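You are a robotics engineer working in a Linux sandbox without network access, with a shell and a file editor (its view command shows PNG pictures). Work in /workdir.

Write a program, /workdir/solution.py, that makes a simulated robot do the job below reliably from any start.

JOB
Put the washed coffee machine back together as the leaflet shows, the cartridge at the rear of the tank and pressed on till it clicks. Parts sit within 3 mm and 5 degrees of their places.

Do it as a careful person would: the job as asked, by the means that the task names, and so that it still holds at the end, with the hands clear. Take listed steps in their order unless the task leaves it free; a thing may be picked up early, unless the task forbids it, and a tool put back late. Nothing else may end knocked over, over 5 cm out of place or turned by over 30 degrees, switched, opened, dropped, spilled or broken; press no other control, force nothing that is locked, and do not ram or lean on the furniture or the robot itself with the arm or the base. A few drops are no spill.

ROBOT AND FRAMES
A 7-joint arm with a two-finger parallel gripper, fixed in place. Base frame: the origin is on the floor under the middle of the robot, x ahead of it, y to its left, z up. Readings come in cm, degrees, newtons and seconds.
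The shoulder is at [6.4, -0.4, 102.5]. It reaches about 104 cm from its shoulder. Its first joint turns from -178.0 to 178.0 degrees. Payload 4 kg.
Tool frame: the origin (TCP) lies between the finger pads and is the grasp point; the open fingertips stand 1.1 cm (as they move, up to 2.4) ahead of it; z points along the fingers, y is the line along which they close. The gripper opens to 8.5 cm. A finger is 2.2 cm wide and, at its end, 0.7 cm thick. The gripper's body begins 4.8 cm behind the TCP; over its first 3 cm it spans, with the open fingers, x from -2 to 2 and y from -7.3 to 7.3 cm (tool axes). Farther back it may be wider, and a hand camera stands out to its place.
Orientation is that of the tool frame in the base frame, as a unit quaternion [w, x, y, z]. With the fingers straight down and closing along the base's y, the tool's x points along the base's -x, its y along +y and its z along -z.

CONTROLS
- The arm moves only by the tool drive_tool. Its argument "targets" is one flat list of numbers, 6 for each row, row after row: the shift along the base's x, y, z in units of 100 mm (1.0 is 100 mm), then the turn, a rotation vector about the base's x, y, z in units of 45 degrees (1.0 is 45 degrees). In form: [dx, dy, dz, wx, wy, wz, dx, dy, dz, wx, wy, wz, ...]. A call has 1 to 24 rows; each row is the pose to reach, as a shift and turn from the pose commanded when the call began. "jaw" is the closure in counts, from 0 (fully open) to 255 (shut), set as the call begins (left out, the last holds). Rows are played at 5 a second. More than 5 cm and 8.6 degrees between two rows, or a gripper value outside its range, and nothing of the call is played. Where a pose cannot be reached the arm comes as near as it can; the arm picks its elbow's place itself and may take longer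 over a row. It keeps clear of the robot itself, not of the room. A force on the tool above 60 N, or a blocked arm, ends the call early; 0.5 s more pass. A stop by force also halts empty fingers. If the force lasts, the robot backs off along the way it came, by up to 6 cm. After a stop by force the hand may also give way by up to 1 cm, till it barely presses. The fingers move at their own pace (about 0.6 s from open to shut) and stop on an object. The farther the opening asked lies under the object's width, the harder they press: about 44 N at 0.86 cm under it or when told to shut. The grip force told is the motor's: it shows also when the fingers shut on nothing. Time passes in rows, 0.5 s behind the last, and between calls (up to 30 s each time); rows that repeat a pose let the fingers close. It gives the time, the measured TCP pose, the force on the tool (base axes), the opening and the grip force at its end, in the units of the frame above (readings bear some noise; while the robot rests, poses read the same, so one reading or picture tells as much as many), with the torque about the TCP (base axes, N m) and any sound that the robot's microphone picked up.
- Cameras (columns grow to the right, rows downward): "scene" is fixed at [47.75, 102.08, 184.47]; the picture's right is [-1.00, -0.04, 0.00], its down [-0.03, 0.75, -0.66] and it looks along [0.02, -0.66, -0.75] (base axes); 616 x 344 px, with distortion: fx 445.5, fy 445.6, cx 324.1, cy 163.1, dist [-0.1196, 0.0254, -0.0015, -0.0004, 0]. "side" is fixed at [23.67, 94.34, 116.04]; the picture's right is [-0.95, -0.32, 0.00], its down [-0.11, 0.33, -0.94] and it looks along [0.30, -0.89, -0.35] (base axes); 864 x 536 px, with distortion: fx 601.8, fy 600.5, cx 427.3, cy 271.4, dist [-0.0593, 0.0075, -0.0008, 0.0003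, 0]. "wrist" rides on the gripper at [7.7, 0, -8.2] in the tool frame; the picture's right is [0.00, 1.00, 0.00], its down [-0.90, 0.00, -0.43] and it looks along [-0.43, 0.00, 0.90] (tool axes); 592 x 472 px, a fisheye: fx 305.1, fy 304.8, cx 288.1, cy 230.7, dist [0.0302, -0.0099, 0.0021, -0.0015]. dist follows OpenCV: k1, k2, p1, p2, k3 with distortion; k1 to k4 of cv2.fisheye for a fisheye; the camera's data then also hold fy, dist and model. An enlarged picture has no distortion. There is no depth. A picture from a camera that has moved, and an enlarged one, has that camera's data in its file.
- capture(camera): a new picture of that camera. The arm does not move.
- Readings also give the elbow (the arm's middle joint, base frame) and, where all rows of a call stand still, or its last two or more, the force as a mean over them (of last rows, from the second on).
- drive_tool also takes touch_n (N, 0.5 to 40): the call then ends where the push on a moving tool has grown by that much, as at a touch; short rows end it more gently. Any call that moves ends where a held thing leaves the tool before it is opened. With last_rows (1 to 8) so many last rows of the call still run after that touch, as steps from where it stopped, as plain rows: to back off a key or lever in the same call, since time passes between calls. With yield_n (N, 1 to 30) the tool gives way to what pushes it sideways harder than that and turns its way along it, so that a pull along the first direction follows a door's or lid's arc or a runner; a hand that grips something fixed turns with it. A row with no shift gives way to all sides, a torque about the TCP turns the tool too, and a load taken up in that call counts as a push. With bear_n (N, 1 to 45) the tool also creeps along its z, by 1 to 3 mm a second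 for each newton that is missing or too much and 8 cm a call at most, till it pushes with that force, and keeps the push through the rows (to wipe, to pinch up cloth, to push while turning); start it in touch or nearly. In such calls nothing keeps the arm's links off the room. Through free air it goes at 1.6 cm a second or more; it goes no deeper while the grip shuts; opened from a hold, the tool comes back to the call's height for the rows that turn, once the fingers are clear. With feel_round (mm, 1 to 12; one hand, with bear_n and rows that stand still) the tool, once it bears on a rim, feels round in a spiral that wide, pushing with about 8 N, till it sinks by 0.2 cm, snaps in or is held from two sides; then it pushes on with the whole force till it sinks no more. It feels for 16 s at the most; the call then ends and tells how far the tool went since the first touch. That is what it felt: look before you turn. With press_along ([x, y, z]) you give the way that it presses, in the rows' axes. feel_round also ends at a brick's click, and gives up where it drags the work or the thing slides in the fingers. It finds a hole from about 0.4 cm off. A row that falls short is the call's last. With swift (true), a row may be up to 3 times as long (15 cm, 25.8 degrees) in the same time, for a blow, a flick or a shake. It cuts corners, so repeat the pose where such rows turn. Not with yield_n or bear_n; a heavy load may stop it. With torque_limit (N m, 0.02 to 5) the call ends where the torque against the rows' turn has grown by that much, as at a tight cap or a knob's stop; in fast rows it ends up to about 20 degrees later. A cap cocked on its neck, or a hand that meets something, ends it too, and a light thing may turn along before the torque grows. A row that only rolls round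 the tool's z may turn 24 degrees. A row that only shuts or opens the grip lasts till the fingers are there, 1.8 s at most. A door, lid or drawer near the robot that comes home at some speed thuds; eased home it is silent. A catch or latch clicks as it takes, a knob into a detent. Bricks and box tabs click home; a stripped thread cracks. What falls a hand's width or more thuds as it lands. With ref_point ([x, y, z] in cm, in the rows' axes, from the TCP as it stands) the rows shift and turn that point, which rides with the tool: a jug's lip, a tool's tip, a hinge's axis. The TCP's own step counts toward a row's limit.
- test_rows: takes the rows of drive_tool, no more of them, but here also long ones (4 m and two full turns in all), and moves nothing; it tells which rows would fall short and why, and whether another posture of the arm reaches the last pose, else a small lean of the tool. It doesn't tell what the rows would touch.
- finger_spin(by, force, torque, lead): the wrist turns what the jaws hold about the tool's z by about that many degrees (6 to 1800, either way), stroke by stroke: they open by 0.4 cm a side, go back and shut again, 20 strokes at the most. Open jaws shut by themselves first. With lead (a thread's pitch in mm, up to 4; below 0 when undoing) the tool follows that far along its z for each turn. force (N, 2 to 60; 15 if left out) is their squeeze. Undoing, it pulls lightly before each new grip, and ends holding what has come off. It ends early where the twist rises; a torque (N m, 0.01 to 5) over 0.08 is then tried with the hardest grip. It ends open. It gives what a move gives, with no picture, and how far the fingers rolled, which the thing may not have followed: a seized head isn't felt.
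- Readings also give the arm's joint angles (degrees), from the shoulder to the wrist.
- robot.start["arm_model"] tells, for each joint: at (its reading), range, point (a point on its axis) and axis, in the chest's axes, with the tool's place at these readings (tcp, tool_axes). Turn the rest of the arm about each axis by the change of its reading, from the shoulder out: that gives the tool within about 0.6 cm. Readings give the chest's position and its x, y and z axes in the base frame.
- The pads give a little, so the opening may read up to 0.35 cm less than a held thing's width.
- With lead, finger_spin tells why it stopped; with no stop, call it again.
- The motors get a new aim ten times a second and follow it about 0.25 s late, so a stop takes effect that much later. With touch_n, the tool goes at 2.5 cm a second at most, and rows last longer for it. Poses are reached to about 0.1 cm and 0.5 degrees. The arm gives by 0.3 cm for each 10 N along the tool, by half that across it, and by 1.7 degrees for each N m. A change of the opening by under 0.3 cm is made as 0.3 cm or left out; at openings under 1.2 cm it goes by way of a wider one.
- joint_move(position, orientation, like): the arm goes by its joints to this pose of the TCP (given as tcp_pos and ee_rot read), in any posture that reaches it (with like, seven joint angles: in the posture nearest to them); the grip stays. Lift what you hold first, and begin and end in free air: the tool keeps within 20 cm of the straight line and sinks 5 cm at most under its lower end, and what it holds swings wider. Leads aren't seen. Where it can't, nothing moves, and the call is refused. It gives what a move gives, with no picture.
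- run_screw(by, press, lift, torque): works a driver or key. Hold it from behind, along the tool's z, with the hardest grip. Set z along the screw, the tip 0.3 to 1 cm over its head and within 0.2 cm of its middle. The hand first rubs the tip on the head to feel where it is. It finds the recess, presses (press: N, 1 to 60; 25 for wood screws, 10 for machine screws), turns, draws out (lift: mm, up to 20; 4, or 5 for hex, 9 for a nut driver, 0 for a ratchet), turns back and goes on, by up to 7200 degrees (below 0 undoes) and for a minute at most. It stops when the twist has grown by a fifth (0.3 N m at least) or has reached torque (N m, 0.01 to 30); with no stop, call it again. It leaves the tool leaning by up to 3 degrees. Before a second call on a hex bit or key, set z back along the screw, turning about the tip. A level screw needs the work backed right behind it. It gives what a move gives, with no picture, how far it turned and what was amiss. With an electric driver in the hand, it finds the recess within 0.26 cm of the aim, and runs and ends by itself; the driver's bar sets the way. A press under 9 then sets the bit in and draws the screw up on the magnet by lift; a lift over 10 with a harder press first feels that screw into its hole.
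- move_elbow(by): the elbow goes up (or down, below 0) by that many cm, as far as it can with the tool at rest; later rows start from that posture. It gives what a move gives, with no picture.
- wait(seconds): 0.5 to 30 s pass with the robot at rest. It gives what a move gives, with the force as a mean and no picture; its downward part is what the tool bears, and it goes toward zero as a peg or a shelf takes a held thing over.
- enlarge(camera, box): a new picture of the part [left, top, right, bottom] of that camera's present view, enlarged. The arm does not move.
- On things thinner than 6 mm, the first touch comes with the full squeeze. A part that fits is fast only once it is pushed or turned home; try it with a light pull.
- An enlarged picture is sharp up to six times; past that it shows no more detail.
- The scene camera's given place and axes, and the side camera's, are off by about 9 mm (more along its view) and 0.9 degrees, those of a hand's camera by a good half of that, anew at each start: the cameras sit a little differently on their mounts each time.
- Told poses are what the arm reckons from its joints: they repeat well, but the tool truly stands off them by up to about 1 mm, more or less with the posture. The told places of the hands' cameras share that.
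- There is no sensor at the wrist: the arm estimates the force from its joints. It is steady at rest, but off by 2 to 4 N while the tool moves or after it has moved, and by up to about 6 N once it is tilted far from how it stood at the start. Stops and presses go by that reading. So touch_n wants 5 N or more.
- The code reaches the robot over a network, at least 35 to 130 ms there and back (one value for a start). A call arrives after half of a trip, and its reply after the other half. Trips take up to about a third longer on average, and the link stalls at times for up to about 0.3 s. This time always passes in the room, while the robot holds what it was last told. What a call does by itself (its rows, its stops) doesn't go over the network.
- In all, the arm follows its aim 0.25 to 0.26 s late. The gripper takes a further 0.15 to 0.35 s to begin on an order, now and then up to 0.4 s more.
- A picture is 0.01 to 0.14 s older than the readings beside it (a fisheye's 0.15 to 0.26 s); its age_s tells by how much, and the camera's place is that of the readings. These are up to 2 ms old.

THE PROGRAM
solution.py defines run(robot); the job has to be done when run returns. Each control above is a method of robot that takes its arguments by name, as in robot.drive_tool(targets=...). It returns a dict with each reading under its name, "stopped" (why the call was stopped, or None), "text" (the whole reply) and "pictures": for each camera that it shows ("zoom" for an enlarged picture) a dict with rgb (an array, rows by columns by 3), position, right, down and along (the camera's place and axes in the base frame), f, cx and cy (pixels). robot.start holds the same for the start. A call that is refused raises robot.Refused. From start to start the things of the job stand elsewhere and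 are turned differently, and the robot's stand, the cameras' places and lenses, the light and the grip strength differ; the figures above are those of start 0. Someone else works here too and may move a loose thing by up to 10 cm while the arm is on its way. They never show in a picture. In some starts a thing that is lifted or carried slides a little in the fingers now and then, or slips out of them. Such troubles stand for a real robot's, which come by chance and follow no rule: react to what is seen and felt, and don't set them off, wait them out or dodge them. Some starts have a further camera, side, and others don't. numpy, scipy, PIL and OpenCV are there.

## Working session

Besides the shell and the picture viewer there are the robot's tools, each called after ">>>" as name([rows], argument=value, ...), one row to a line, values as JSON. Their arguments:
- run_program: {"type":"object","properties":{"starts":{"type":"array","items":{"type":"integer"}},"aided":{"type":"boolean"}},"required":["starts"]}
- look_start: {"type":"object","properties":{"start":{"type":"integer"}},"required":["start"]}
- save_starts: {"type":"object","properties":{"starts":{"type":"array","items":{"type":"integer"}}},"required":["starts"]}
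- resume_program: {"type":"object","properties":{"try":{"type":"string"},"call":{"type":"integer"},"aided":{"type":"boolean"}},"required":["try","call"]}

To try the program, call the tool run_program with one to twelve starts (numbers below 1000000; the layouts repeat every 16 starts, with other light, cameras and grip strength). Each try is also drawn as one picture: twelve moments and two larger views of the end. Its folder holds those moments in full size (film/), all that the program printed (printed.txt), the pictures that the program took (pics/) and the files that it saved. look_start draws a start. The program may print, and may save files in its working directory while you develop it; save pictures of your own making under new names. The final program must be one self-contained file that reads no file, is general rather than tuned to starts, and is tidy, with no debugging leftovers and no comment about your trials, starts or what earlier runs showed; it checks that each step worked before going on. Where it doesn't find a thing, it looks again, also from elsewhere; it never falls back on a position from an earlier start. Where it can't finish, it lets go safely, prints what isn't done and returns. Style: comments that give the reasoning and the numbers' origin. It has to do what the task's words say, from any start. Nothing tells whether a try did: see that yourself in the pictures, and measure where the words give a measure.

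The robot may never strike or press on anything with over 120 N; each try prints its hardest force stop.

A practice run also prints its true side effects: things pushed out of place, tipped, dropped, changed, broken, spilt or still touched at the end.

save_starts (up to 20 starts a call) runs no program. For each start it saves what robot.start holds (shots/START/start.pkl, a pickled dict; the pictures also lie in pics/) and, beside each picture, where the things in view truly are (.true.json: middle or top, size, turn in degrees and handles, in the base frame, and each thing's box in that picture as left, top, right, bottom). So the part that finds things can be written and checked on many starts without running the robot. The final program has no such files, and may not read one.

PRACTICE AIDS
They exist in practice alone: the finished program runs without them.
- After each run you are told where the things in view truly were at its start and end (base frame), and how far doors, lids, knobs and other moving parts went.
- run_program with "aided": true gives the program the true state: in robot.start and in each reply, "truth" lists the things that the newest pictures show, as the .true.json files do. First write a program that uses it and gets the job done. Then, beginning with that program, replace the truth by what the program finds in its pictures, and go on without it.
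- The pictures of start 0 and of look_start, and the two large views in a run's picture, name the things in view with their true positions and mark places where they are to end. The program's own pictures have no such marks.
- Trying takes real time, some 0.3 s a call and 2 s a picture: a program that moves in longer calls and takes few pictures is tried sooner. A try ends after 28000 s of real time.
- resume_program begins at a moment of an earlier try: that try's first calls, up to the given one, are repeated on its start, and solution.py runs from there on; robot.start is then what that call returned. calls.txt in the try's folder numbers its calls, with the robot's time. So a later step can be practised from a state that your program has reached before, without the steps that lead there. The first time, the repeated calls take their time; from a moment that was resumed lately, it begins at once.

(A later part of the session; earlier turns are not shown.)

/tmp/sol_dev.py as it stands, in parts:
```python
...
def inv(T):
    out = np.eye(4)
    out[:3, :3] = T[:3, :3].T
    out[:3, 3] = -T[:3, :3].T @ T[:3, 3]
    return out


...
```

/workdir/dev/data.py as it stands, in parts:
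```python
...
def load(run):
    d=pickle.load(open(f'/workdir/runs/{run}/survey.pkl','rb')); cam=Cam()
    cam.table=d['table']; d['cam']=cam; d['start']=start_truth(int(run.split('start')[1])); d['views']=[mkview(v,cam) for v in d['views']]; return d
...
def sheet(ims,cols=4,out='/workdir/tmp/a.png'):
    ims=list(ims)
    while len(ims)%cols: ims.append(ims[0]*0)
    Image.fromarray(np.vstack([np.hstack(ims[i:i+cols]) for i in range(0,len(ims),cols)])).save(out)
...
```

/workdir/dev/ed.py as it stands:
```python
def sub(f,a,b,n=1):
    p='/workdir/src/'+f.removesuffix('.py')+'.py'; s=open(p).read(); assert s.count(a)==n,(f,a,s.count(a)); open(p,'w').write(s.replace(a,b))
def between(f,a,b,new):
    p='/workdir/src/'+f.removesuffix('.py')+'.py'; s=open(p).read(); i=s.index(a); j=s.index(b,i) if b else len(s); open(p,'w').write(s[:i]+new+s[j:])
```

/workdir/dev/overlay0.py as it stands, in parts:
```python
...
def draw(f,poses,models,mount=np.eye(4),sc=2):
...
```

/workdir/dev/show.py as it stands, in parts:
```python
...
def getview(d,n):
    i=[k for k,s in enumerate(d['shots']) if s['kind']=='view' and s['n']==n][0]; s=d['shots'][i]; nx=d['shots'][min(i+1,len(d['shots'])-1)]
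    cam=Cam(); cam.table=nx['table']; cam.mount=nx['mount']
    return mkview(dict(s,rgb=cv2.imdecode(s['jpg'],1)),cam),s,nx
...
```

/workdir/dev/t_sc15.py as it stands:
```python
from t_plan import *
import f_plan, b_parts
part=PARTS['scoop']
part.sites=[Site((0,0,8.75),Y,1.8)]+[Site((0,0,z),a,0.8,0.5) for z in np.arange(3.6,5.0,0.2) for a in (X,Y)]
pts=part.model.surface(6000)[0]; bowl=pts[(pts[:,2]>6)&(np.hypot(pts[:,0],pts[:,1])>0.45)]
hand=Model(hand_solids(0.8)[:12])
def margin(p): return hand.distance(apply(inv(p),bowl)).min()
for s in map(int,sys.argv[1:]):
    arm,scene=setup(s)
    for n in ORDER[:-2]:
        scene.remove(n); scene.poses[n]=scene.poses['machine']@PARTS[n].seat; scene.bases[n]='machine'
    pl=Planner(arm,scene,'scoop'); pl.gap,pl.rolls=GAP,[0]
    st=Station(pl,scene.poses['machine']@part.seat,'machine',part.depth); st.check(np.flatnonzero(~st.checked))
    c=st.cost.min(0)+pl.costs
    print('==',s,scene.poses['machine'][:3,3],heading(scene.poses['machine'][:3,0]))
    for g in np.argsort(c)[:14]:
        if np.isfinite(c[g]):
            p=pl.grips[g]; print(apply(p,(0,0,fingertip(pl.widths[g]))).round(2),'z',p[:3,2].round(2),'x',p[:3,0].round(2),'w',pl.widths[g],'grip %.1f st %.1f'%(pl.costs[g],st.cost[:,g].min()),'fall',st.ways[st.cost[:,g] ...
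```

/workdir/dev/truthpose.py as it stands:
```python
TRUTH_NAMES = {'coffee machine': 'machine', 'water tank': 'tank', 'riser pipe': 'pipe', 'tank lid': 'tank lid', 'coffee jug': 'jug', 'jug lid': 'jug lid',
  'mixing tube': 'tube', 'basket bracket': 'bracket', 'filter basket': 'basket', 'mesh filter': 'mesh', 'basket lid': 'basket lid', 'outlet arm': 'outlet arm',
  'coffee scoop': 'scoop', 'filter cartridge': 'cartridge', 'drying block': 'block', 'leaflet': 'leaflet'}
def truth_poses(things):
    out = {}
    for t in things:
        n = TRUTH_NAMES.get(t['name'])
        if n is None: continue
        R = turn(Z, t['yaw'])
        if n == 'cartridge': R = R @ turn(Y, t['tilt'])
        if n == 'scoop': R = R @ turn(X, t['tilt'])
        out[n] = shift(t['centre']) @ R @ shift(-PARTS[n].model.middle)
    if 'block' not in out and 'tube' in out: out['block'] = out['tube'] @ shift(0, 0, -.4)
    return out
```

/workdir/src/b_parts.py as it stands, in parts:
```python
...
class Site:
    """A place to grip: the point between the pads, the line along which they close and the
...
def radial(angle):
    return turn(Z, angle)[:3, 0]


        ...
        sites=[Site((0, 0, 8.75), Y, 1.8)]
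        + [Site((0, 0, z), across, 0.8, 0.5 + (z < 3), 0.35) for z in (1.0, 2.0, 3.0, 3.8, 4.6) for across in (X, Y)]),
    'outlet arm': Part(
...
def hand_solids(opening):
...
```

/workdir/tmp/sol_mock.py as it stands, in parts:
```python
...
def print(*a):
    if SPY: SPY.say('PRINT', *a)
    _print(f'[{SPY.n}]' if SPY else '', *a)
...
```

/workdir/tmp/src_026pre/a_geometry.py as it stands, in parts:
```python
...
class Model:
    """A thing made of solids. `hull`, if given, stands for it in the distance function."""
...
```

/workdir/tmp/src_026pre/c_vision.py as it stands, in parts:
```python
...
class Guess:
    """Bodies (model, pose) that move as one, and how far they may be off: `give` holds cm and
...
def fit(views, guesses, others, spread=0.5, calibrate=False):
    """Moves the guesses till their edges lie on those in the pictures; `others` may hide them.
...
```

```bash
cd /workdir/dev; sed -i 's/for z in np.arange(3.6,5.0,0.2) for a in (X,Y)\]/for z in (3.8,4.2,4.6) for a in map(radial,(-45,-30,-15,0,15,30,45))]/; s/\[:14\]/[:24]/' t_sc15.py; python3 t_sc15.py 15
```

```text
== 15 [79.1  17.2  73.88] -1.0
[0.19 0.73 4.33] z [ 0.24  0.91 -0.34] x [0.09 0.33 0.94] w 0.8 grip 0.8 st 3.1 fall 0.0 margin 0.06
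[0.32 1.18 4.16] z [ 0.24  0.91 -0.34] x [0.09 0.33 0.94] w 0.8 grip 0.6 st 3.4 fall 0.0 margin 0.06
[0.19 0.73 3.93] z [ 0.24  0.91 -0.34] x [0.09 0.33 0.94] w 0.8 grip 0.8 st 3.3 fall 0.5 margin 0.43
[0.12 0.45 4.43] z [ 0.24  0.91 -0.34] x [0.09 0.33 0.94] w 0.8 grip 1.2 st 3.0 fall 0.0 margin 0.06
[0.33 1.24 4.37] z [ 0.25  0.95 -0.17] x [0.04 0.17 0.98] w 0.8 grip 0.6 st 3.7 fall 0.0 margin 0.26
[-0.1  -0.37  3.42] z [ 0.17  0.62 -0.77] x [-0.2  -0.74 -0.64] w 0.8 grip 2.5 st 1.9 fall 0.0 margin 0.08
[-0.1  -0.37  3.42] z [ 0.17  0.62 -0.77] x [0.2  0.74 0.64] w 0.8 grip 2.5 st 1.9 fall 0.0 margin 0.08
[-0.01 -0.04  3.45] z [ 0.2   0.74 -0.64] x [0.17 0.62 0.77] w 0.8 grip 1.8 st 2.6 fall 0.5 margin 0.42
[0.2  0.76 4.46] z [ 0.25  0.95 -0.17] x [0.04 0.17 0.98] w 0.8 grip 0.8 st 3.7 fall 0.0 margin 0.26
[0.02 0.09 3.86] z [ 0.22  0.84 -0.5 ] x [0.13 0.48 0.87] w 0.8 grip 1.8 st 2.7 fall 0.5 margin 0.42
[0.12 0.45 4.03] z [ 0.24  0.91 -0.34] x [0.09 0.33 0.94] w 0.8 grip 1.2 st 3.3 fall 0.5 margin 0.43
[0.15 0.56 3.86] z [ 0.24  0.91 -0.34] x [0.09 0.33 0.94] w 0.8 grip 1.2 st 3.4 fall 0.5 margin 0.56
[0.51 1.9  4.25] z [ 0.25  0.95 -0.17] x [0.04 0.17 0.98] w 0.8 grip 0.5 st 4.1 fall 0.0 margin 0.23
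[-0.1  -0.37  3.02] z [ 0.17  0.62 -0.77] x [-0.2  -0.74 -0.64] w 0.8 grip 2.5 st 2.1 fall 0.5 margin 0.10
[-0.1  -0.37  3.02] z [ 0.17  0.62 -0.77] x [0.2  0.74 0.64] w 0.8 grip 2.5 st 2.1 fall 0.5 margin 0.10
[0.33 1.24 3.97] z [ 0.25  0.95 -0.17] x [0.04 0.17 0.98] w 0.8 grip 0.6 st 4.0 fall 0.5 margin 0.66
[0.2  0.76 4.06] z [ 0.25  0.95 -0.17] x [0.04 0.17 0.98] w 0.8 grip 0.8 st 4.0 fall 0.5 margin 0.66
[-0.01 -0.04  3.45] z [ 0.2   0.74 -0.64] x [-0.17 -0.62 -0.77] w 0.8 grip 1.8 st 3.0 fall 0.5 margin 0.42
[0.23 0.84 4.55] z [ 0.25  0.95 -0.17] x [0.04 0.17 0.98] w 0.8 grip 1.2 st 3.6 fall 0.0 margin 0.16
[0.13 0.48 4.51] z [ 0.25  0.95 -0.17] x [0.04 0.17 0.98] w 0.8 grip 1.2 st 3.7 fall 0.0 margin 0.26
[0.15 0.56 3.46] z [ 0.24  0.91 -0.34] x [0.09 0.33 0.94] w 0.8 grip 1.2 st 3.7 fall 1.0 margin 0.93
[ 0.   -0.39  3.82] z [ 0.    0.64 -0.77] x [ 0.   -0.77 -0.64] w 0.8 grip 2.5 st 2.4 fall 0.0 margin 0.03
[ 0.   -0.39  3.82] z [ 0.    0.64 -0.77] x [0.   0.77 0.64] w 0.8 grip 2.5 st 2.4 fall 0.0 margin 0.03
[0.51 1.9  3.85] z [ 0.25  0.95 -0.17] x [0.04 0.17 0.98] w 0.8 grip 0.5 st 4.4 fall 0.5 margin 0.31
```

```bash
cd /workdir/dev; cat > /tmp/e2.py <<'E'
from ed import *
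sub('b_parts',"""Site((0, 0, z), across, 0.8, 0.5 + (z < 3), 0.35) for z in (1.0, 2.0, 3.0, 3.8, 4.6) for across in (X, Y)]),""",
"""Site((0, 0, z), across, 0.8, 0.5 + (z < 3), 0.25) for z in (1.0, 2.0, 3.0, 3.8, 4.6) for across in (X, Y)]
        + [Site((0, 0, 4.4), radial(a), 0.8, 1.2, 0.25) for a in range(0, 180, 15)]),""")
E
PYTHONPATH=. python3 /tmp/e2.py; python3 t_plan.py 15 6 3 9 13 2 4 2>&1 | grep -E "=====|scoop|FAIL"
```

```text
{'tank': 2880, 'cartridge': 2390, 'pipe': 1926, 'tank lid': 1296, 'jug': 2638, 'jug lid': 1124, 'tube': 1162, 'bracket': 2978, 'basket': 158, 'mesh': 1314, 'basket lid': 918, 'scoop': 10162, 'outlet arm': 3379} 11.402278184890747
===== 15 []
  scoop        23.3  8.8s t[0 c0.7] t[0 c0.7] t[50 c1.8] block[40f1.5 c2.4] block[70f0.5 c3.1] machine[70 c3.3] grips z3.0a0w0.8/c1.2 z4.2a180w0.8/c1.8 z4.4a-15w0.8/c1.9
===== 6 []
  scoop        13.7  5.0s t[40 c2.5] block[50f1.0 c2.5] block[0 c0.0] machine[0f2.0 c3.2] grips z4.1a0w0.8/c1.8 z8.7a-90w1.8/c0.7
===== 3 []
  scoop        12.5  3.0s t[50 c3.1] block[40f1.0 c1.2] block[0 c0.0] machine[0f2.0 c2.7] grips z4.2a0w0.8/c1.8 z8.7a-90w1.8/c0.7
===== 9 []
  scoop        18.4  6.5s t[10 c0.8] t[10 c1.0] t[40 c1.6] block[50f1.0 c2.1] block[0 c0.0] machine[0f2.0 c2.6] grips z3.6a180w0.8/c1.8 z4.1a180w0.8/c1.8 z8.7a-90w1.8/c0.7
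===== 13 []
  scoop        18.9  7.1s t[10 c2.1] t[10 c0.8] t[50 c1.9] block[40f0.5 c1.2] block[0 c0.0] machine[0f2.0 c2.6] grips z2.4a0w0.8/c1.8 z4.2a0w0.8/c1.8 z8.7a-90w1.8/c0.7
===== 2 []
  scoop        12.3  4.1s t[50 c3.0] block[40f0.5 c1.2] block[0 c0.0] machine[0f2.0 c2.6] grips z4.2a0w0.8/c1.8 z8.7a-90w1.8/c0.7
===== 4 []
  scoop        19.3  7.3s t[6 c1.1] t[10 c0.5] t[50 c1.9] block[40f0.5 c1.2] block[0 c0.0] machine[0f2.0 c2.7] grips z0.2a0w0.8/c3.5 z4.2a0w0.8/c1.8 z8.7a-90w1.8/c0.7
```

```bash
cd /workdir; cat dev/t_survey.py; sed -n 1,200p dev/mock.py | cut -c1-220
```

```text
from t_lineup import *
import time
for r in sorted(glob.glob('/workdir/runs/01[67]_*')+glob.glob('/workdir/runs/02*')):
    if not os.path.exists(r+'/shots.pkl'): continue
    if len(sys.argv)>1 and not any(a in r for a in sys.argv[1:]): continue
    d=pickle.load(open(r+'/shots.pkl','rb'))
    L=open(r+'/log.txt').read().split('\n'); e=[l for l in L if '< survey' in l]
    if not e: continue
    n=int(e[0][1:5]); vs=[s for s in d['shots'] if s['kind']=='view' and s['n']<=n]
    if len(vs)!=11: print(r[-10:],'views',len(vs)); continue
    rr=R(); rr.start=d['start']; job=Job(rr)
    views=[mkview(dict(s,rgb=cv2.imdecode(s['jpg'],1)),job.camera) for s in vs]
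    job.sweep=lambda *a: views[:6]; job.look_round=lambda *a,**k: views[6:]
    t=time.process_time(); job.survey()
    T={TRUTH_NAMES.get(k):t for k,t in vs[-1]['things'].items()}
    err=[np.linalg.norm((apply(p,PARTS[k].model.middle)-T[k]['centre'])[:2]) for k,p in job.scene.poses.items() if k in T and k in ORDER and k not in job.lost]
    print(r[-10:], job.camera.mount[:3,3].round(2), rotvec(job.camera.mount).round(2), f'h {job.scene.height:.2f}', list(job.lost), f'err med {np.median(err):.2f} max {max(err):.2f} {time.process_time()-t:.0f}s','| was',e[0][28:130],flush=True)
"""mock.py START [fail..] : runs solution.py (dev or final) against a kinematic mock with perfect sight"""
import sys, os, pickle, json, glob, numpy as np, time
from scipy.spatial.transform import Rotation as R
SEED = int(sys.argv[1]); os.makedirs(f'/workdir/tmp/mock{SEED}', exist_ok=True); os.chdir(f'/workdir/tmp/mock{SEED}')
src = open(os.environ.get('SOL', '/workdir/solution.py')).read(); G = {'__name__': 'sol'}
patch = '''
def fit(views, guesses, others, *a, **k):
    for g in guesses: g.support, g.count = 0.8, 300
def _find(self, name, views, around, radius, rests, least=0):
    if name not in TRUE: return False
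    self.scene.move(name, TRUE[name] @ inv(self.scene.poses.setdefault(name, TRUE[name]))); self.lost.pop(name, None); return True
Lookout.find = _find
Lookout.tell_ends = lambda self, name: self.untold.discard(name)
'''
i = src.find('import pickle, time as _time'); src = src + patch if i < 0 else src[:i] + patch + src[i:]
exec(compile(src, 'solution.py', 'exec'), G); exec(open('/workdir/dev/truthpose.py').read(), G)
n = SEED % 16; th = {}
for f in glob.glob(f'/workdir/shots/{n}/pics/*.true.json'):
    for t in json.load(open(f))['things']: th[t['name']] = t
G['TRUE'] = G['truth_poses'](th.values())
G['TRUE'].update({'leaflet': p for l, p in pickle.load(open('/workdir/dev/leaflets.pkl', 'rb')).items() if l == n % 16})
if SEED >= 100: exec(open('/workdir/dev/shuffle.py').read(), G); G['shuffle'](G['TRUE'], pickle.load(open(f'/workdir/shots/{n}/start.pkl', 'rb')), SEED)
jobs = []; init = G['Job'].__init__
def init2(s, r): jobs.append(s); init(s, r)
G['Job'].__init__ = init2
class Robot:
    class Refused(Exception): pass
    def __init__(s):
        s.start = pickle.load(open(f'/workdir/shots/{n}/start.pkl', 'rb')); s.p = np.array(s.start['tcp_pos'], float); s.r = R.from_quat(np.roll(s.start['ee_rot'], -1))
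        s.w = 8.5; s.q = s.start['joint angles']; s.t = 0; s.calls = 0; s.pics = 0
    def pose(s): T = np.eye(4); T[:3, :3] = s.r.as_matrix(); T[:3, 3] = s.p; return T
    def reply(s, **k):
        s.calls += 1
        return dict(time_s=s.t, tcp_pos=list(s.p), ee_rot=list(np.roll(s.r.as_quat(), 1)), contact_force=[0, 0, 0], gripper_width=s.w, stopped=None, text='', **{'joint angles': list(s.q)}, **k)
    def drive_tool(s, targets, jaw=None, **o):
        rows = np.reshape(targets, (-1, 6)); assert 1 <= len(rows) <= 24; d = np.diff(np.vstack([np.zeros(6), rows]), axis=0)
        assert np.linalg.norm(d[:, :3], axis=1).max() <= .5 and np.linalg.norm(d[:, 3:], axis=1).max() * 45 <= 8.6, d
        s.p = s.p + rows[-1, :3] * 10; s.r = R.from_rotvec(rows[-1, 3:] * 45, degrees=True) * s.r; s.t += .5 + .2 * len(rows)
        if np.abs(rows).max() > 0: s.q = jobs[0].arm.angles_for(s.pose(), s.q[4])
        if jaw is not None:
            s.w = 8.5 * (1 - jaw / 255); fr = sys._getframe()
            while fr and fr.f_code.co_name not in ('grasp', 'let_go', 'travel'): fr = fr.f_back
            if fr and fr.f_code.co_name == 'grasp': s.w = fr.f_locals['width']
        return s.reply(**({'heard': 'snap'} if o.get('bear_n', 0) > 20 else {}))
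    def joint_move(s, position, orientation, like):
        s.p = np.array(position); s.r = R.from_quat(np.roll(orientation, -1)); s.q = like; s.t += 4; return s.reply()
    def capture(s, camera): return {}
    def enlarge(s, camera, box):
        T = s.pose() @ jobs[0].camera.on_tool; w = s.start['pictures']['wrist']; k = 592 / (box[2] - box[0]); s.pics += 1
        return dict(pictures=dict(zoom=dict(rgb=np.zeros((592, 592, 3), np.uint8), position=T[:3, 3], right=T[:3, 0], down=T[:3, 1], along=T[:3, 2], f=w['f'] * k * .8, cx=(w['cx'] - box[0]) * k, cy=(w['cy'] - box[1]) * k
G['_dump'] = None
rb = Robot(); t = time.time(); G['run'](rb); print(SEED, 'calls', rb.calls, 'pics', rb.pics, 'sim', round(rb.t), 'real', round(time.time() - t))
```

```bash
cd /workdir/dev; (OMP_NUM_THREADS=1 python3 t_survey.py 025_ > ../tmp/s25.txt 2>&1 &) ; OMP_NUM_THREADS=1 timeout 560 python3 t_survey.py 024_ > ../tmp/s24.txt 2>&1; cat ../tmp/s24.txt ../tmp/s25.txt | cut -c1-230
```

```text
_start1029 [0.33 0.21 0.18] [0.1  0.4  0.26] h 73.97 [] err med 0.08 max 0.16 29s | was  [0.33 0.21 0.18][0.11 0.41 0.26] h 73.97 lost [] (29.5s)
_start1031 [-0.23  0.53 -0.51] [ 0.06  0.27 -0.03] h 73.99 [] err med 0.11 max 0.17 25s | was  [-0.22  0.53 -0.52][ 0.06  0.25 -0.03] h 73.99 lost [] (30.4s)
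_start1032 [ 0.21  0.29 -0.88] [-0.06 -0.34  0.62] h 74.01 [] err med 0.09 max 0.20 26s | was  [ 0.2   0.26 -0.9 ][-0.12 -0.34  0.63] h 74.00 lost [] (27.8s)
_start1033 [ 0.67  0.45 -0.33] [-0.05  0.11 -0.27] h 74.18 [] err med 0.14 max 0.22 25s | was  [ 0.67  0.45 -0.33][-0.06  0.11 -0.28] h 74.18 lost [] (28.4s)
_start1035 [-0.09  0.17 -0.63] [-0.27  0.33  0.26] h 73.98 [] err med 0.05 max 0.11 26s | was  [-0.09  0.17 -0.64][-0.29  0.32  0.25] h 73.98 lost [] (28.5s)
_start1036 [ 0.22  0.25 -0.55] [-0.68  0.12  0.22] h 73.90 [] err med 0.09 max 0.19 26s | was  [ 0.22  0.25 -0.55][-0.69  0.12  0.22] h 73.90 lost [] (28.9s)
_start1038 [ 0.08  0.28 -0.09] [-0.19  0.19 -0.22] h 74.05 [] err med 0.11 max 0.29 26s | was  [ 0.07  0.28 -0.09][-0.2   0.19 -0.22] h 74.05 lost [] (27.9s)
_start1039 [ 0.42 -0.33 -0.25] [ 0.37  0.04 -0.02] h 73.99 [] err med 0.04 max 0.26 25s | was  [ 0.42 -0.32 -0.25][ 0.37  0.05 -0.03] h 73.99 lost [] (27.7s)
_start1040 [-0.56 -0.12 -0.67] [-0.5   0.01  0.35] h 73.96 [] err med 0.04 max 0.24 26s | was  [-0.55 -0.12 -0.67][-0.5   0.    0.35] h 73.96 lost [] (30.1s)
_start1041 [ 0.13 -0.28  0.29] [-0.37  0.33 -0.12] h 73.98 [] err med 0.06 max 0.10 24s | was  [ 0.11 -0.26  0.29][-0.34  0.35 -0.11] h 73.97 lost [] (28.3s)
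_start1042 [-0.2   0.25  0.28] [-0.02  0.58  0.02] h 73.99 [] err med 0.16 max 0.29 27s | was  [-0.21  0.24  0.29][-0.03  0.59  0.01] h 73.99 lost [] (34.0s)
_start1043 [-0.37 -0.46 -0.04] [0.05 0.18 0.79] h 74.15 [] err med 0.08 max 0.15 25s | was  [-0.33 -0.44 -0.03][0.09 0.11 0.79] h 74.15 lost [] (34.7s)
_start1044 [ 0.21 -0.16 -1.44] [-0.07 -0.03  0.23] h 73.95 [] err med 0.04 max 0.11 26s | was  [ 0.21 -0.19 -1.42][-0.1  -0.03  0.23] h 73.92 lost [] (34.6s)
_start1045 [-0.09 -0.25  0.35] [-0.32  0.01 -0.15] h 74.05 [] err med 0.06 max 0.14 28s | was  [-0.08 -0.24  0.36][-0.3  -0.01 -0.15] h 74.06 lost [] (33.5s)
_start1046 [-0.17  0.08 -0.93] [ 0.15  0.37 -0.36] h 73.95 [] err med 0.11 max 0.20 26s | was  [-0.18  0.07 -0.94][ 0.14  0.38 -0.36] h 73.96 lost [] (33.7s)
_start1047 [-0.09  0.4   0.46] [-0.16 -0.14  0.33] h 73.88 [] err med 0.09 max 0.11 26s | was  [-0.08  0.41  0.45][-0.17 -0.14  0.32] h 73.88 lost [] (32.1s)
_start1049 [-0.26  0.39 -0.03] [ 0.07 -0.09 -0.44] h 74.11 [] err med 0.09 max 0.18 26s | was  [-0.25  0.39 -0.03][ 0.06 -0.11 -0.44] h 74.11 lost [] (33.7s)
_start1051 [-0.05  0.11  0.35] [-0.21 -0.38  0.19] h 73.87 [] err med 0.12 max 0.20 25s | was  [-0.04  0.11  0.35][-0.22 -0.4   0.2 ] h 73.86 lost [] (31.7s)
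_start1055 [-0.56 -0.09  0.19] [-0.24  0.28 -0.3 ] h 73.78 [] err med 0.14 max 0.38 25s | was  [-0.58 -0.09  0.16][-0.27  0.33 -0.31] h 73.78 lost [] (31.1s)
```

```bash
cd /workdir/dev; cat data.py | cut -c1-200; cat ../src/a_geometry.py | sed -n 60,241p
```

```text
import sys,pickle,time,glob,os; sys.path.insert(0,'/workdir/src')
from c_vision import *
from PIL import Image
np.set_printoptions(suppress=True,precision=2,linewidth=200)
class Cam: 
    def __init__(s): s.mount=np.eye(4)
def mkview(v,cam):
    t=v['told']; cam.on_tool=inv(v['tool'])@t; w=View(dict(rgb=v['rgb'],position=t[:3,3],right=t[:3,0],down=t[:3,1],along=t[:3,2],f=v['f'],cx=v['centre'][0],cy=v['centre'][1]),cam,v['tool'],v['opening
exec(open('/workdir/dev/truthpose.py').read())
import json
def start_truth(s):
    th={}
    for f in glob.glob(f'/workdir/shots/{s%16}/pics/*.true.json'):
        for t in json.load(open(f))['things']: th[t['name']]=t
    return truth_poses(th.values())
def load(run):
    d=pickle.load(open(f'/workdir/runs/{run}/survey.pkl','rb')); cam=Cam()
    cam.table=d['table']; d['cam']=cam; d['start']=start_truth(int(run.split('start')[1])); d['views']=[mkview(v,cam) for v in d['views']]; return d
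def draw(view,bodies,others=(),size=480,gamma=.8):
    im=cv2.resize(((view.rgb/255.)**gamma*255).astype(np.uint8),(size,size),interpolation=cv2.INTER_CUBIC); k=size/view.size[0]
    for b in bodies:
        e=view.edges(b,list(bodies)+list(others))
        for (u,v) in (view.pixels(apply(b[1],e['points']))+.5)*k-.5:
            if 0<=u<size-1 and 0<=v<size-1: im[int(round(v)),int(round(u))]=(0,255,0); im[min(int(round(v))+1,size-1),int(round(u))]=(255,0,255)
    return im
def sheet(ims,cols=4,out='/workdir/tmp/a.png'):
    ims=list(ims)
    while len(ims)%cols: ims.append(ims[0]*0)
    Image.fromarray(np.vstack([np.hstack(ims[i:i+cols]) for i in range(0,len(ims),cols)])).save(out)
RUNS=sorted(r.split('/')[-2] for r in glob.glob('/workdir/runs/*/survey.pkl') if '009_' not in r)
def level(model,pose): return shift(*apply(pose,model.middle)[:2],pose[2,3])
    return T


def apply(T, points):
    return np.asarray(points, float) @ T[:3, :3].T + T[:3, 3]


def heading(v):
    return np.degrees(np.arctan2(v[1], v[0]))


def angle_between(a, b):
    return np.degrees(np.arccos(np.clip(np.sum(unit(a) * unit(b), -1), -1, 1)))


# ----------------------------------------------------------------------------------------
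# Solids. Each has a mesh (to predict its edges in a picture) and a distance function (to
# keep the hand off it).
# ----------------------------------------------------------------------------------------
class Box:
    """A box between the given x, y and z bounds, with edges rounded by `radius`."""

    def __init__(self, x, y, z, colour=None, radius=0.0, place=np.eye(4)):
        bounds = np.array([(-b, b) if np.isscalar(b) else b for b in (x, y, z)], float)
        self.place = place @ shift(bounds.mean(1))
        self.half = np.abs(bounds[:, 1] - bounds[:, 0]) / 2
        self.colour, self.radius = colour, radius

    def mesh(self):
        signs = np.array([(i, j, k) for i in (-1, 1) for j in (-1, 1) for k in (-1, 1)])
        # Three steps to a quarter circle follow a rounded edge within 3 % of its radius.
        c, s = np.cos(np.pi / 6), 0.5
        ball = np.array([(1, 0, 0), (0, 1, 0), (0, 0, 1), (c, s, 0), (s, c, 0), (c, 0, s), (s, 0, c),
                         (0, c, s), (0, s, c), unit([1, 1, 1])] if self.radius else [(0, 0, 0)], float)
        corners = self.half - self.radius + self.radius * ball
        points = (signs[:, None] * corners).reshape(-1, 3)
        faces = ConvexHull(points).simplices
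        a, b, c = points[faces.T]
        inward = np.sum(np.cross(b - a, c - a) * a, 1) < 0
        faces[inward] = faces[inward, ::-1]
        return apply(self.place, points), faces

    def distance(self, points):
        q = np.abs(apply(inv(self.place), points)) - self.half + self.radius
        return np.linalg.norm(np.maximum(q, 0), axis=-1) + np.minimum(q.max(-1), 0) - self.radius


class Lathe:
    """A turned shape: a closed outline of (radius, height) pairs, counter-clockwise."""

    def __init__(self, outline, colour=None, place=np.eye(4)):
        self.outline, self.colour, self.place = np.array(outline, float), colour, place

    def mesh(self, n=32):
        a = np.arange(n) * 2 * np.pi / n
        r, z = self.outline.T[:, :, None]
        points = np.stack([r * np.cos(a), r * np.sin(a), z + 0 * a], -1).reshape(-1, 3)
        index = np.arange(len(points)).reshape(-1, n)
        index = np.where(r == 0, index[:, :1], index)
        p, q = index, np.roll(index, -1, 1)
        s, t = np.roll(p, -1, 0), np.roll(q, -1, 0)
        faces = np.concatenate([np.stack([p, q, t], -1), np.stack([p, t, s], -1)]).reshape(-1, 3)
        return apply(self.place, points), faces[np.all(faces != np.roll(faces, 1, 1), 1)]

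    def distance(self, points):
        local = apply(inv(self.place), points)
        r, z = np.hypot(local[..., 0], local[..., 1]), local[..., 2]
        nearest, inside = np.full(r.shape, np.inf), np.zeros(r.shape, bool)
        for (r0, z0), (r1, z1) in zip(self.outline, np.roll(self.outline, -1, 0)):
            if r0 == r1 == 0:
                continue
            dr, dz = r1 - r0, z1 - z0
            u = np.clip(((r - r0) * dr + (z - z0) * dz) / (dr * dr + dz * dz), 0, 1)
            nearest = np.minimum(nearest, np.hypot(r - r0 - u * dr, z - z0 - u * dz))
            if dz:
                inside ^= ((z0 > z) != (z1 > z)) & (r < r0 + (z - z0) * dr / dz)
        return np.where(inside, -nearest, nearest)


def rod(radius, z0, z1, colour=None, bevel=0.0, place=np.eye(4)):
    side = [(radius - bevel, z0), (radius, z0 + bevel), (radius, z1 - bevel), (radius - bevel, z1)]
    return Lathe([(0, z0)] + (side if bevel else side[1:3]) + [(0, z1)], colour, place)


def ring(inner, outer, z0, z1, colour=None, place=np.eye(4)):
    return Lathe([(inner, z0), (outer, z0), (outer, z1), (inner, z1)], colour, place)


def along(a, b):
    """A frame at a whose z points to b, for two points with the same y."""
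    d = np.subtract(b, a)
    return shift(a) @ turn(Y, np.degrees(np.arctan2(d[0], d[2])))


def walls(x, y, z, thickness, colour=None, radius=0.0, place=np.eye(4)):
    """Four walls round a rectangle of the inner half widths x and y."""
    return ([Box(x + thickness, (s * y, s * (y + thickness)), z, colour, radius, place) for s in (-1, 1)]
            + [Box((s * x, s * (x + thickness)), y + radius, z, colour, radius, place) for s in (-1, 1)])


class Model:
    """A thing made of solids. `hull`, if given, stands for it in the distance function."""

    def __init__(self, solids, hull=None):
        self.hull = hull or solids
        points, faces, colours, count = [], [], [], 0
        for solid in solids:
            p, f = solid.mesh()
            points.append(p)
            faces.append(f + count)
            colours += [solid.colour] * len(f)
            count += len(p)
        self.points, self.faces = np.concatenate(points), np.concatenate(faces)
        self.colours = np.array(colours)
        a, b, c = self.points[self.faces.T]
        self.normals = unit(np.cross(b - a, c - a))
        self.areas = np.linalg.norm(np.cross(b - a, c - a), axis=1) / 2
        outer = self.points if hull is None else np.concatenate([solid.mesh()[0] for solid in hull])
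        low, high = outer.min(0), outer.max(0)
        self.middle, self.half = (low + high) / 2, (high - low) / 2
        self.reach = np.linalg.norm(self.points - self.middle, axis=1).max()
        # Every edge of a closed mesh occurs twice, so sorting pairs up its two faces.
        pairs = np.sort(np.stack([self.faces, np.roll(self.faces, -1, 1)], -1).reshape(-1, 2), 1)
        order = np.lexsort(pairs.T)
        edges, sides = pairs[order[::2]], (order // 3).reshape(-1, 2)
        bend = np.sum(self.normals[sides[:, 0]] * self.normals[sides[:, 1]], 1)
        self.edges, self.sides = edges[bend < 0.9999], sides[bend < 0.9999]
        # On white, a chamfer's creases are too faint to be seen.
        self.sharp = bend[bend < 0.9999] < np.cos(np.radians(np.where(self.colours[self.sides[:, 0]] == 'white', 60, 40)))

    def distance(self, points):
        return np.min([solid.distance(points) for solid in self.hull], 0)

    def surface(self, count):
        """Points spread evenly over the surface, and the faces they lie on."""
        face = np.searchsorted(np.cumsum(self.areas), (np.arange(count) + 0.5) / count * self.areas.sum())
        # Multiples of two irrational numbers fill a triangle more evenly than random ones.
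        u = np.arange(count)[:, None] * [0.7548777, 0.5698403] % 1
        u = np.where(u.sum(1, keepdims=True) > 1, 1 - u, u)
        a, b, c = self.points[self.faces[face].T]
        return a + u[:, :1] * (b - a) + u[:, 1:] * (c - a), face

    def facing(self, eye):
        return np.sum(self.normals * (eye - self.points[self.faces[:, 0]]), 1) > 0

    def hides(self, eye, points, slack=0.03):
        """Which points lie behind this thing by more than the slack, seen from the eye."""
        rays = points - eye
        length = np.linalg.norm(rays, axis=1)
        u = np.clip(rays @ (self.middle - eye) / length ** 2, 0, 1)
        near = np.linalg.norm(eye + u[:, None] * rays - self.middle, axis=1) < self.reach
        out = np.zeros(len(points), bool)
        if near.any():
            # Written in a triangle's three corner rays, a ray that passes through it has three
            # positive weights, and their sum is its length in units of the way to the triangle.
            corners = self.points[self.faces[self.facing(eye)]] - eye
            corners = corners[np.abs(np.linalg.det(corners)) > 1e-9]
            inverse = np.linalg.inv(corners).transpose(2, 1, 0).astype(np.float32)
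            w = [rays[near].astype(np.float32) @ m for m in inverse]
            out[near] = np.any((w[0] > 0) & (w[1] > 0) & (w[2] > 0)
                               & (w[0] + w[1] + w[2] > 1 + slack / length[near, None]), 1)
        return out

    def contour(self, eye, spacing):
        """Points on the outlines and sharp edges seen from the eye. With each come the edge's
        direction, the way across it that leads off its visible face, and that face."""
        front = self.facing(eye)[self.sides]
        drawn = np.flatnonzero((front[:, 0] != front[:, 1]) | (self.sharp & front.all(1)))
        a, b = self.points[self.edges[drawn].T]
        # Edges are measured as the eye sees them, so those seen end-on get few points.
        length = np.linalg.norm(np.cross(b - a, unit((a + b) / 2 - eye)), axis=1)
        ends = np.cumsum(length)
        s = np.arange(spacing / 2, ends[-1], spacing)
        k = np.searchsorted(ends, s)
        u = 1 - (ends[k] - s) / length[k]
        points, tangent, edge = a[k] + u[:, None] * (b - a)[k], unit(b - a)[k], drawn[k]
        face = self.sides[edge, np.where(front[edge, 0], 0, 1)]
        out = unit(np.cross(tangent, points - eye))
        out *= np.sign(np.sum(out * (points - self.points[self.faces[face]].mean(1)), 1))[:, None]
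        seen = ~self.hides(eye, points + 0.01 * out)
        return dict(points=points[seen], tangent=tangent[seen], out=out[seen], face=face[seen],
                    outline=~front[edge[seen]].all(1), edge=edge[seen], u=u[seen])
```

```bash
cd /workdir/dev; cat > t_pads.py <<'E'
from t_lineup import *
def pads_model(w):
    s=hand_solids(w); return Model([s[0],s[6]])
class NoF:
    def hides(s,e,p): return np.zeros(len(p),bool)
ims=[]
for r in sorted(glob.glob('/workdir/runs/02[45]_*')):
    if not os.path.exists(r+'/shots.pkl'): continue
    d=pickle.load(open(r+'/shots.pkl','rb')); out=[]
    for s in d['shots']:
        if s['kind']=='view' and s['f']<330 and not s['held'] and s['n']>60 and s['opening']>5:
            v,s,nx=getview(d,s['n']); m=pads_model(s['opening']); sol=hand_solids(s['opening'])
            rest=Model(sol[1:6]+sol[7:12]); v.fingers=NoF()
            g=Guess([(m,v.tool)],[.3,.3,.3,0,0,0],v.tool); fit([v],[g],[(rest,v.tool)],0.2)
            out.append((s['opening'],*(inv(v.tool)@g.pose)[:3,3],g.support,g.count))
            if len(ims)<6 and r.endswith('1055'): ims.append(draw(v,g.bodies,[(rest,v.tool)],size=600))
    out=np.array(out)
    if len(out): print(r[-4:],len(out),'h %.2f'%d['shots'][-1]['table'][2,3],'median',np.median(out[:,1:4],0),'sd',out[:,1:4].std(0),'sup %.2f'%out[:,4].mean(),out[:,0].round(1),flush=True)
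sheet(ims,3)
E
python3 t_pads.py
```

```text
1029 3 h 73.97 median [0.04 0.04 0.01] sd [0.04 0.03 0.04] sup 0.71 [8.5 8.5 5.2]
1031 2 h 73.99 median [ 0.14 -0.01 -0.13] sd [0.05 0.02 0.08] sup 0.65 [8.5 5.2]
1032 3 h 74.00 median [ 0.05  0.03 -0.05] sd [0.02 0.02 0.01] sup 0.68 [8.5 8.2 5.2]
1033 2 h 74.18 median [-0.   -0.08 -0.2 ] sd [0.02 0.   0.  ] sup 0.64 [8.5 5.2]
1035 3 h 73.98 median [ 0.   -0.02 -0.03] sd [0.04 0.01 0.03] sup 0.72 [8.5 5.2 5.2]
1036 2 h 73.90 median [ 0.11  0.02 -0.1 ] sd [0.06 0.01 0.01] sup 0.66 [8.5 5.2]
1038 2 h 74.05 median [ 0.03  0.02 -0.09] sd [0.02 0.   0.01] sup 0.73 [8.5 5.2]
1039 3 h 73.99 median [ 0.01  0.03 -0.05] sd [0.06 0.01 0.02] sup 0.70 [8.5 5.2 5.3]
1040 2 h 73.96 median [ 0.07  0.01 -0.04] sd [0.   0.01 0.01] sup 0.64 [8.5 5.2]
1041 4 h 73.97 median [-0.01 -0.04 -0.09] sd [0.01 0.01 0.06] sup 0.69 [8.5 5.2 8.5 8.5]
1042 3 h 73.99 median [-0.01 -0.08 -0.04] sd [0.01 0.01 0.12] sup 0.71 [6.8 8.5 5.2]
1043 4 h 74.15 median [ 0.11 -0.03 -0.26] sd [0.04 0.01 0.07] sup 0.61 [8.5 5.2 8.5 8.5]
1044 5 h 73.92 median [ 0.08 -0.01 -0.01] sd [0.05 0.01 0.07] sup 0.68 [6.4 6.4 8.5 8.5 5.2]
1045 4 h 74.06 median [ 0.01 -0.02 -0.09] sd [0.04 0.03 0.03] sup 0.69 [8.5 8.5 8.5 5.2]
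1046 2 h 73.96 median [ 0.14  0.01 -0.11] sd [0.04 0.03 0.03] sup 0.63 [8.5 5.2]
1047 2 h 73.88 median [ 0.01 -0.1  -0.04] sd [0.04 0.   0.08] sup 0.64 [8.5 5.2]
1049 2 h 74.11 median [ 0.01  0.04 -0.14] sd [0.02 0.02 0.04] sup 0.70 [8.5 5.3]
1051 4 h 73.86 median [0.07 0.02 0.  ] sd [0.04 0.01 0.1 ] sup 0.68 [6.4 6.4 8.5 5.2]
1055 4 h 73.78 median [0.11 0.01 0.03] sd [0.04 0.01 0.07] sup 0.70 [8.5 5.2 8.5 8.5]
1057 2 h 74.00 median [-0.11  0.05  0.37] sd [0.01 0.   0.04] sup 0.52 [8.5 8.5]
```

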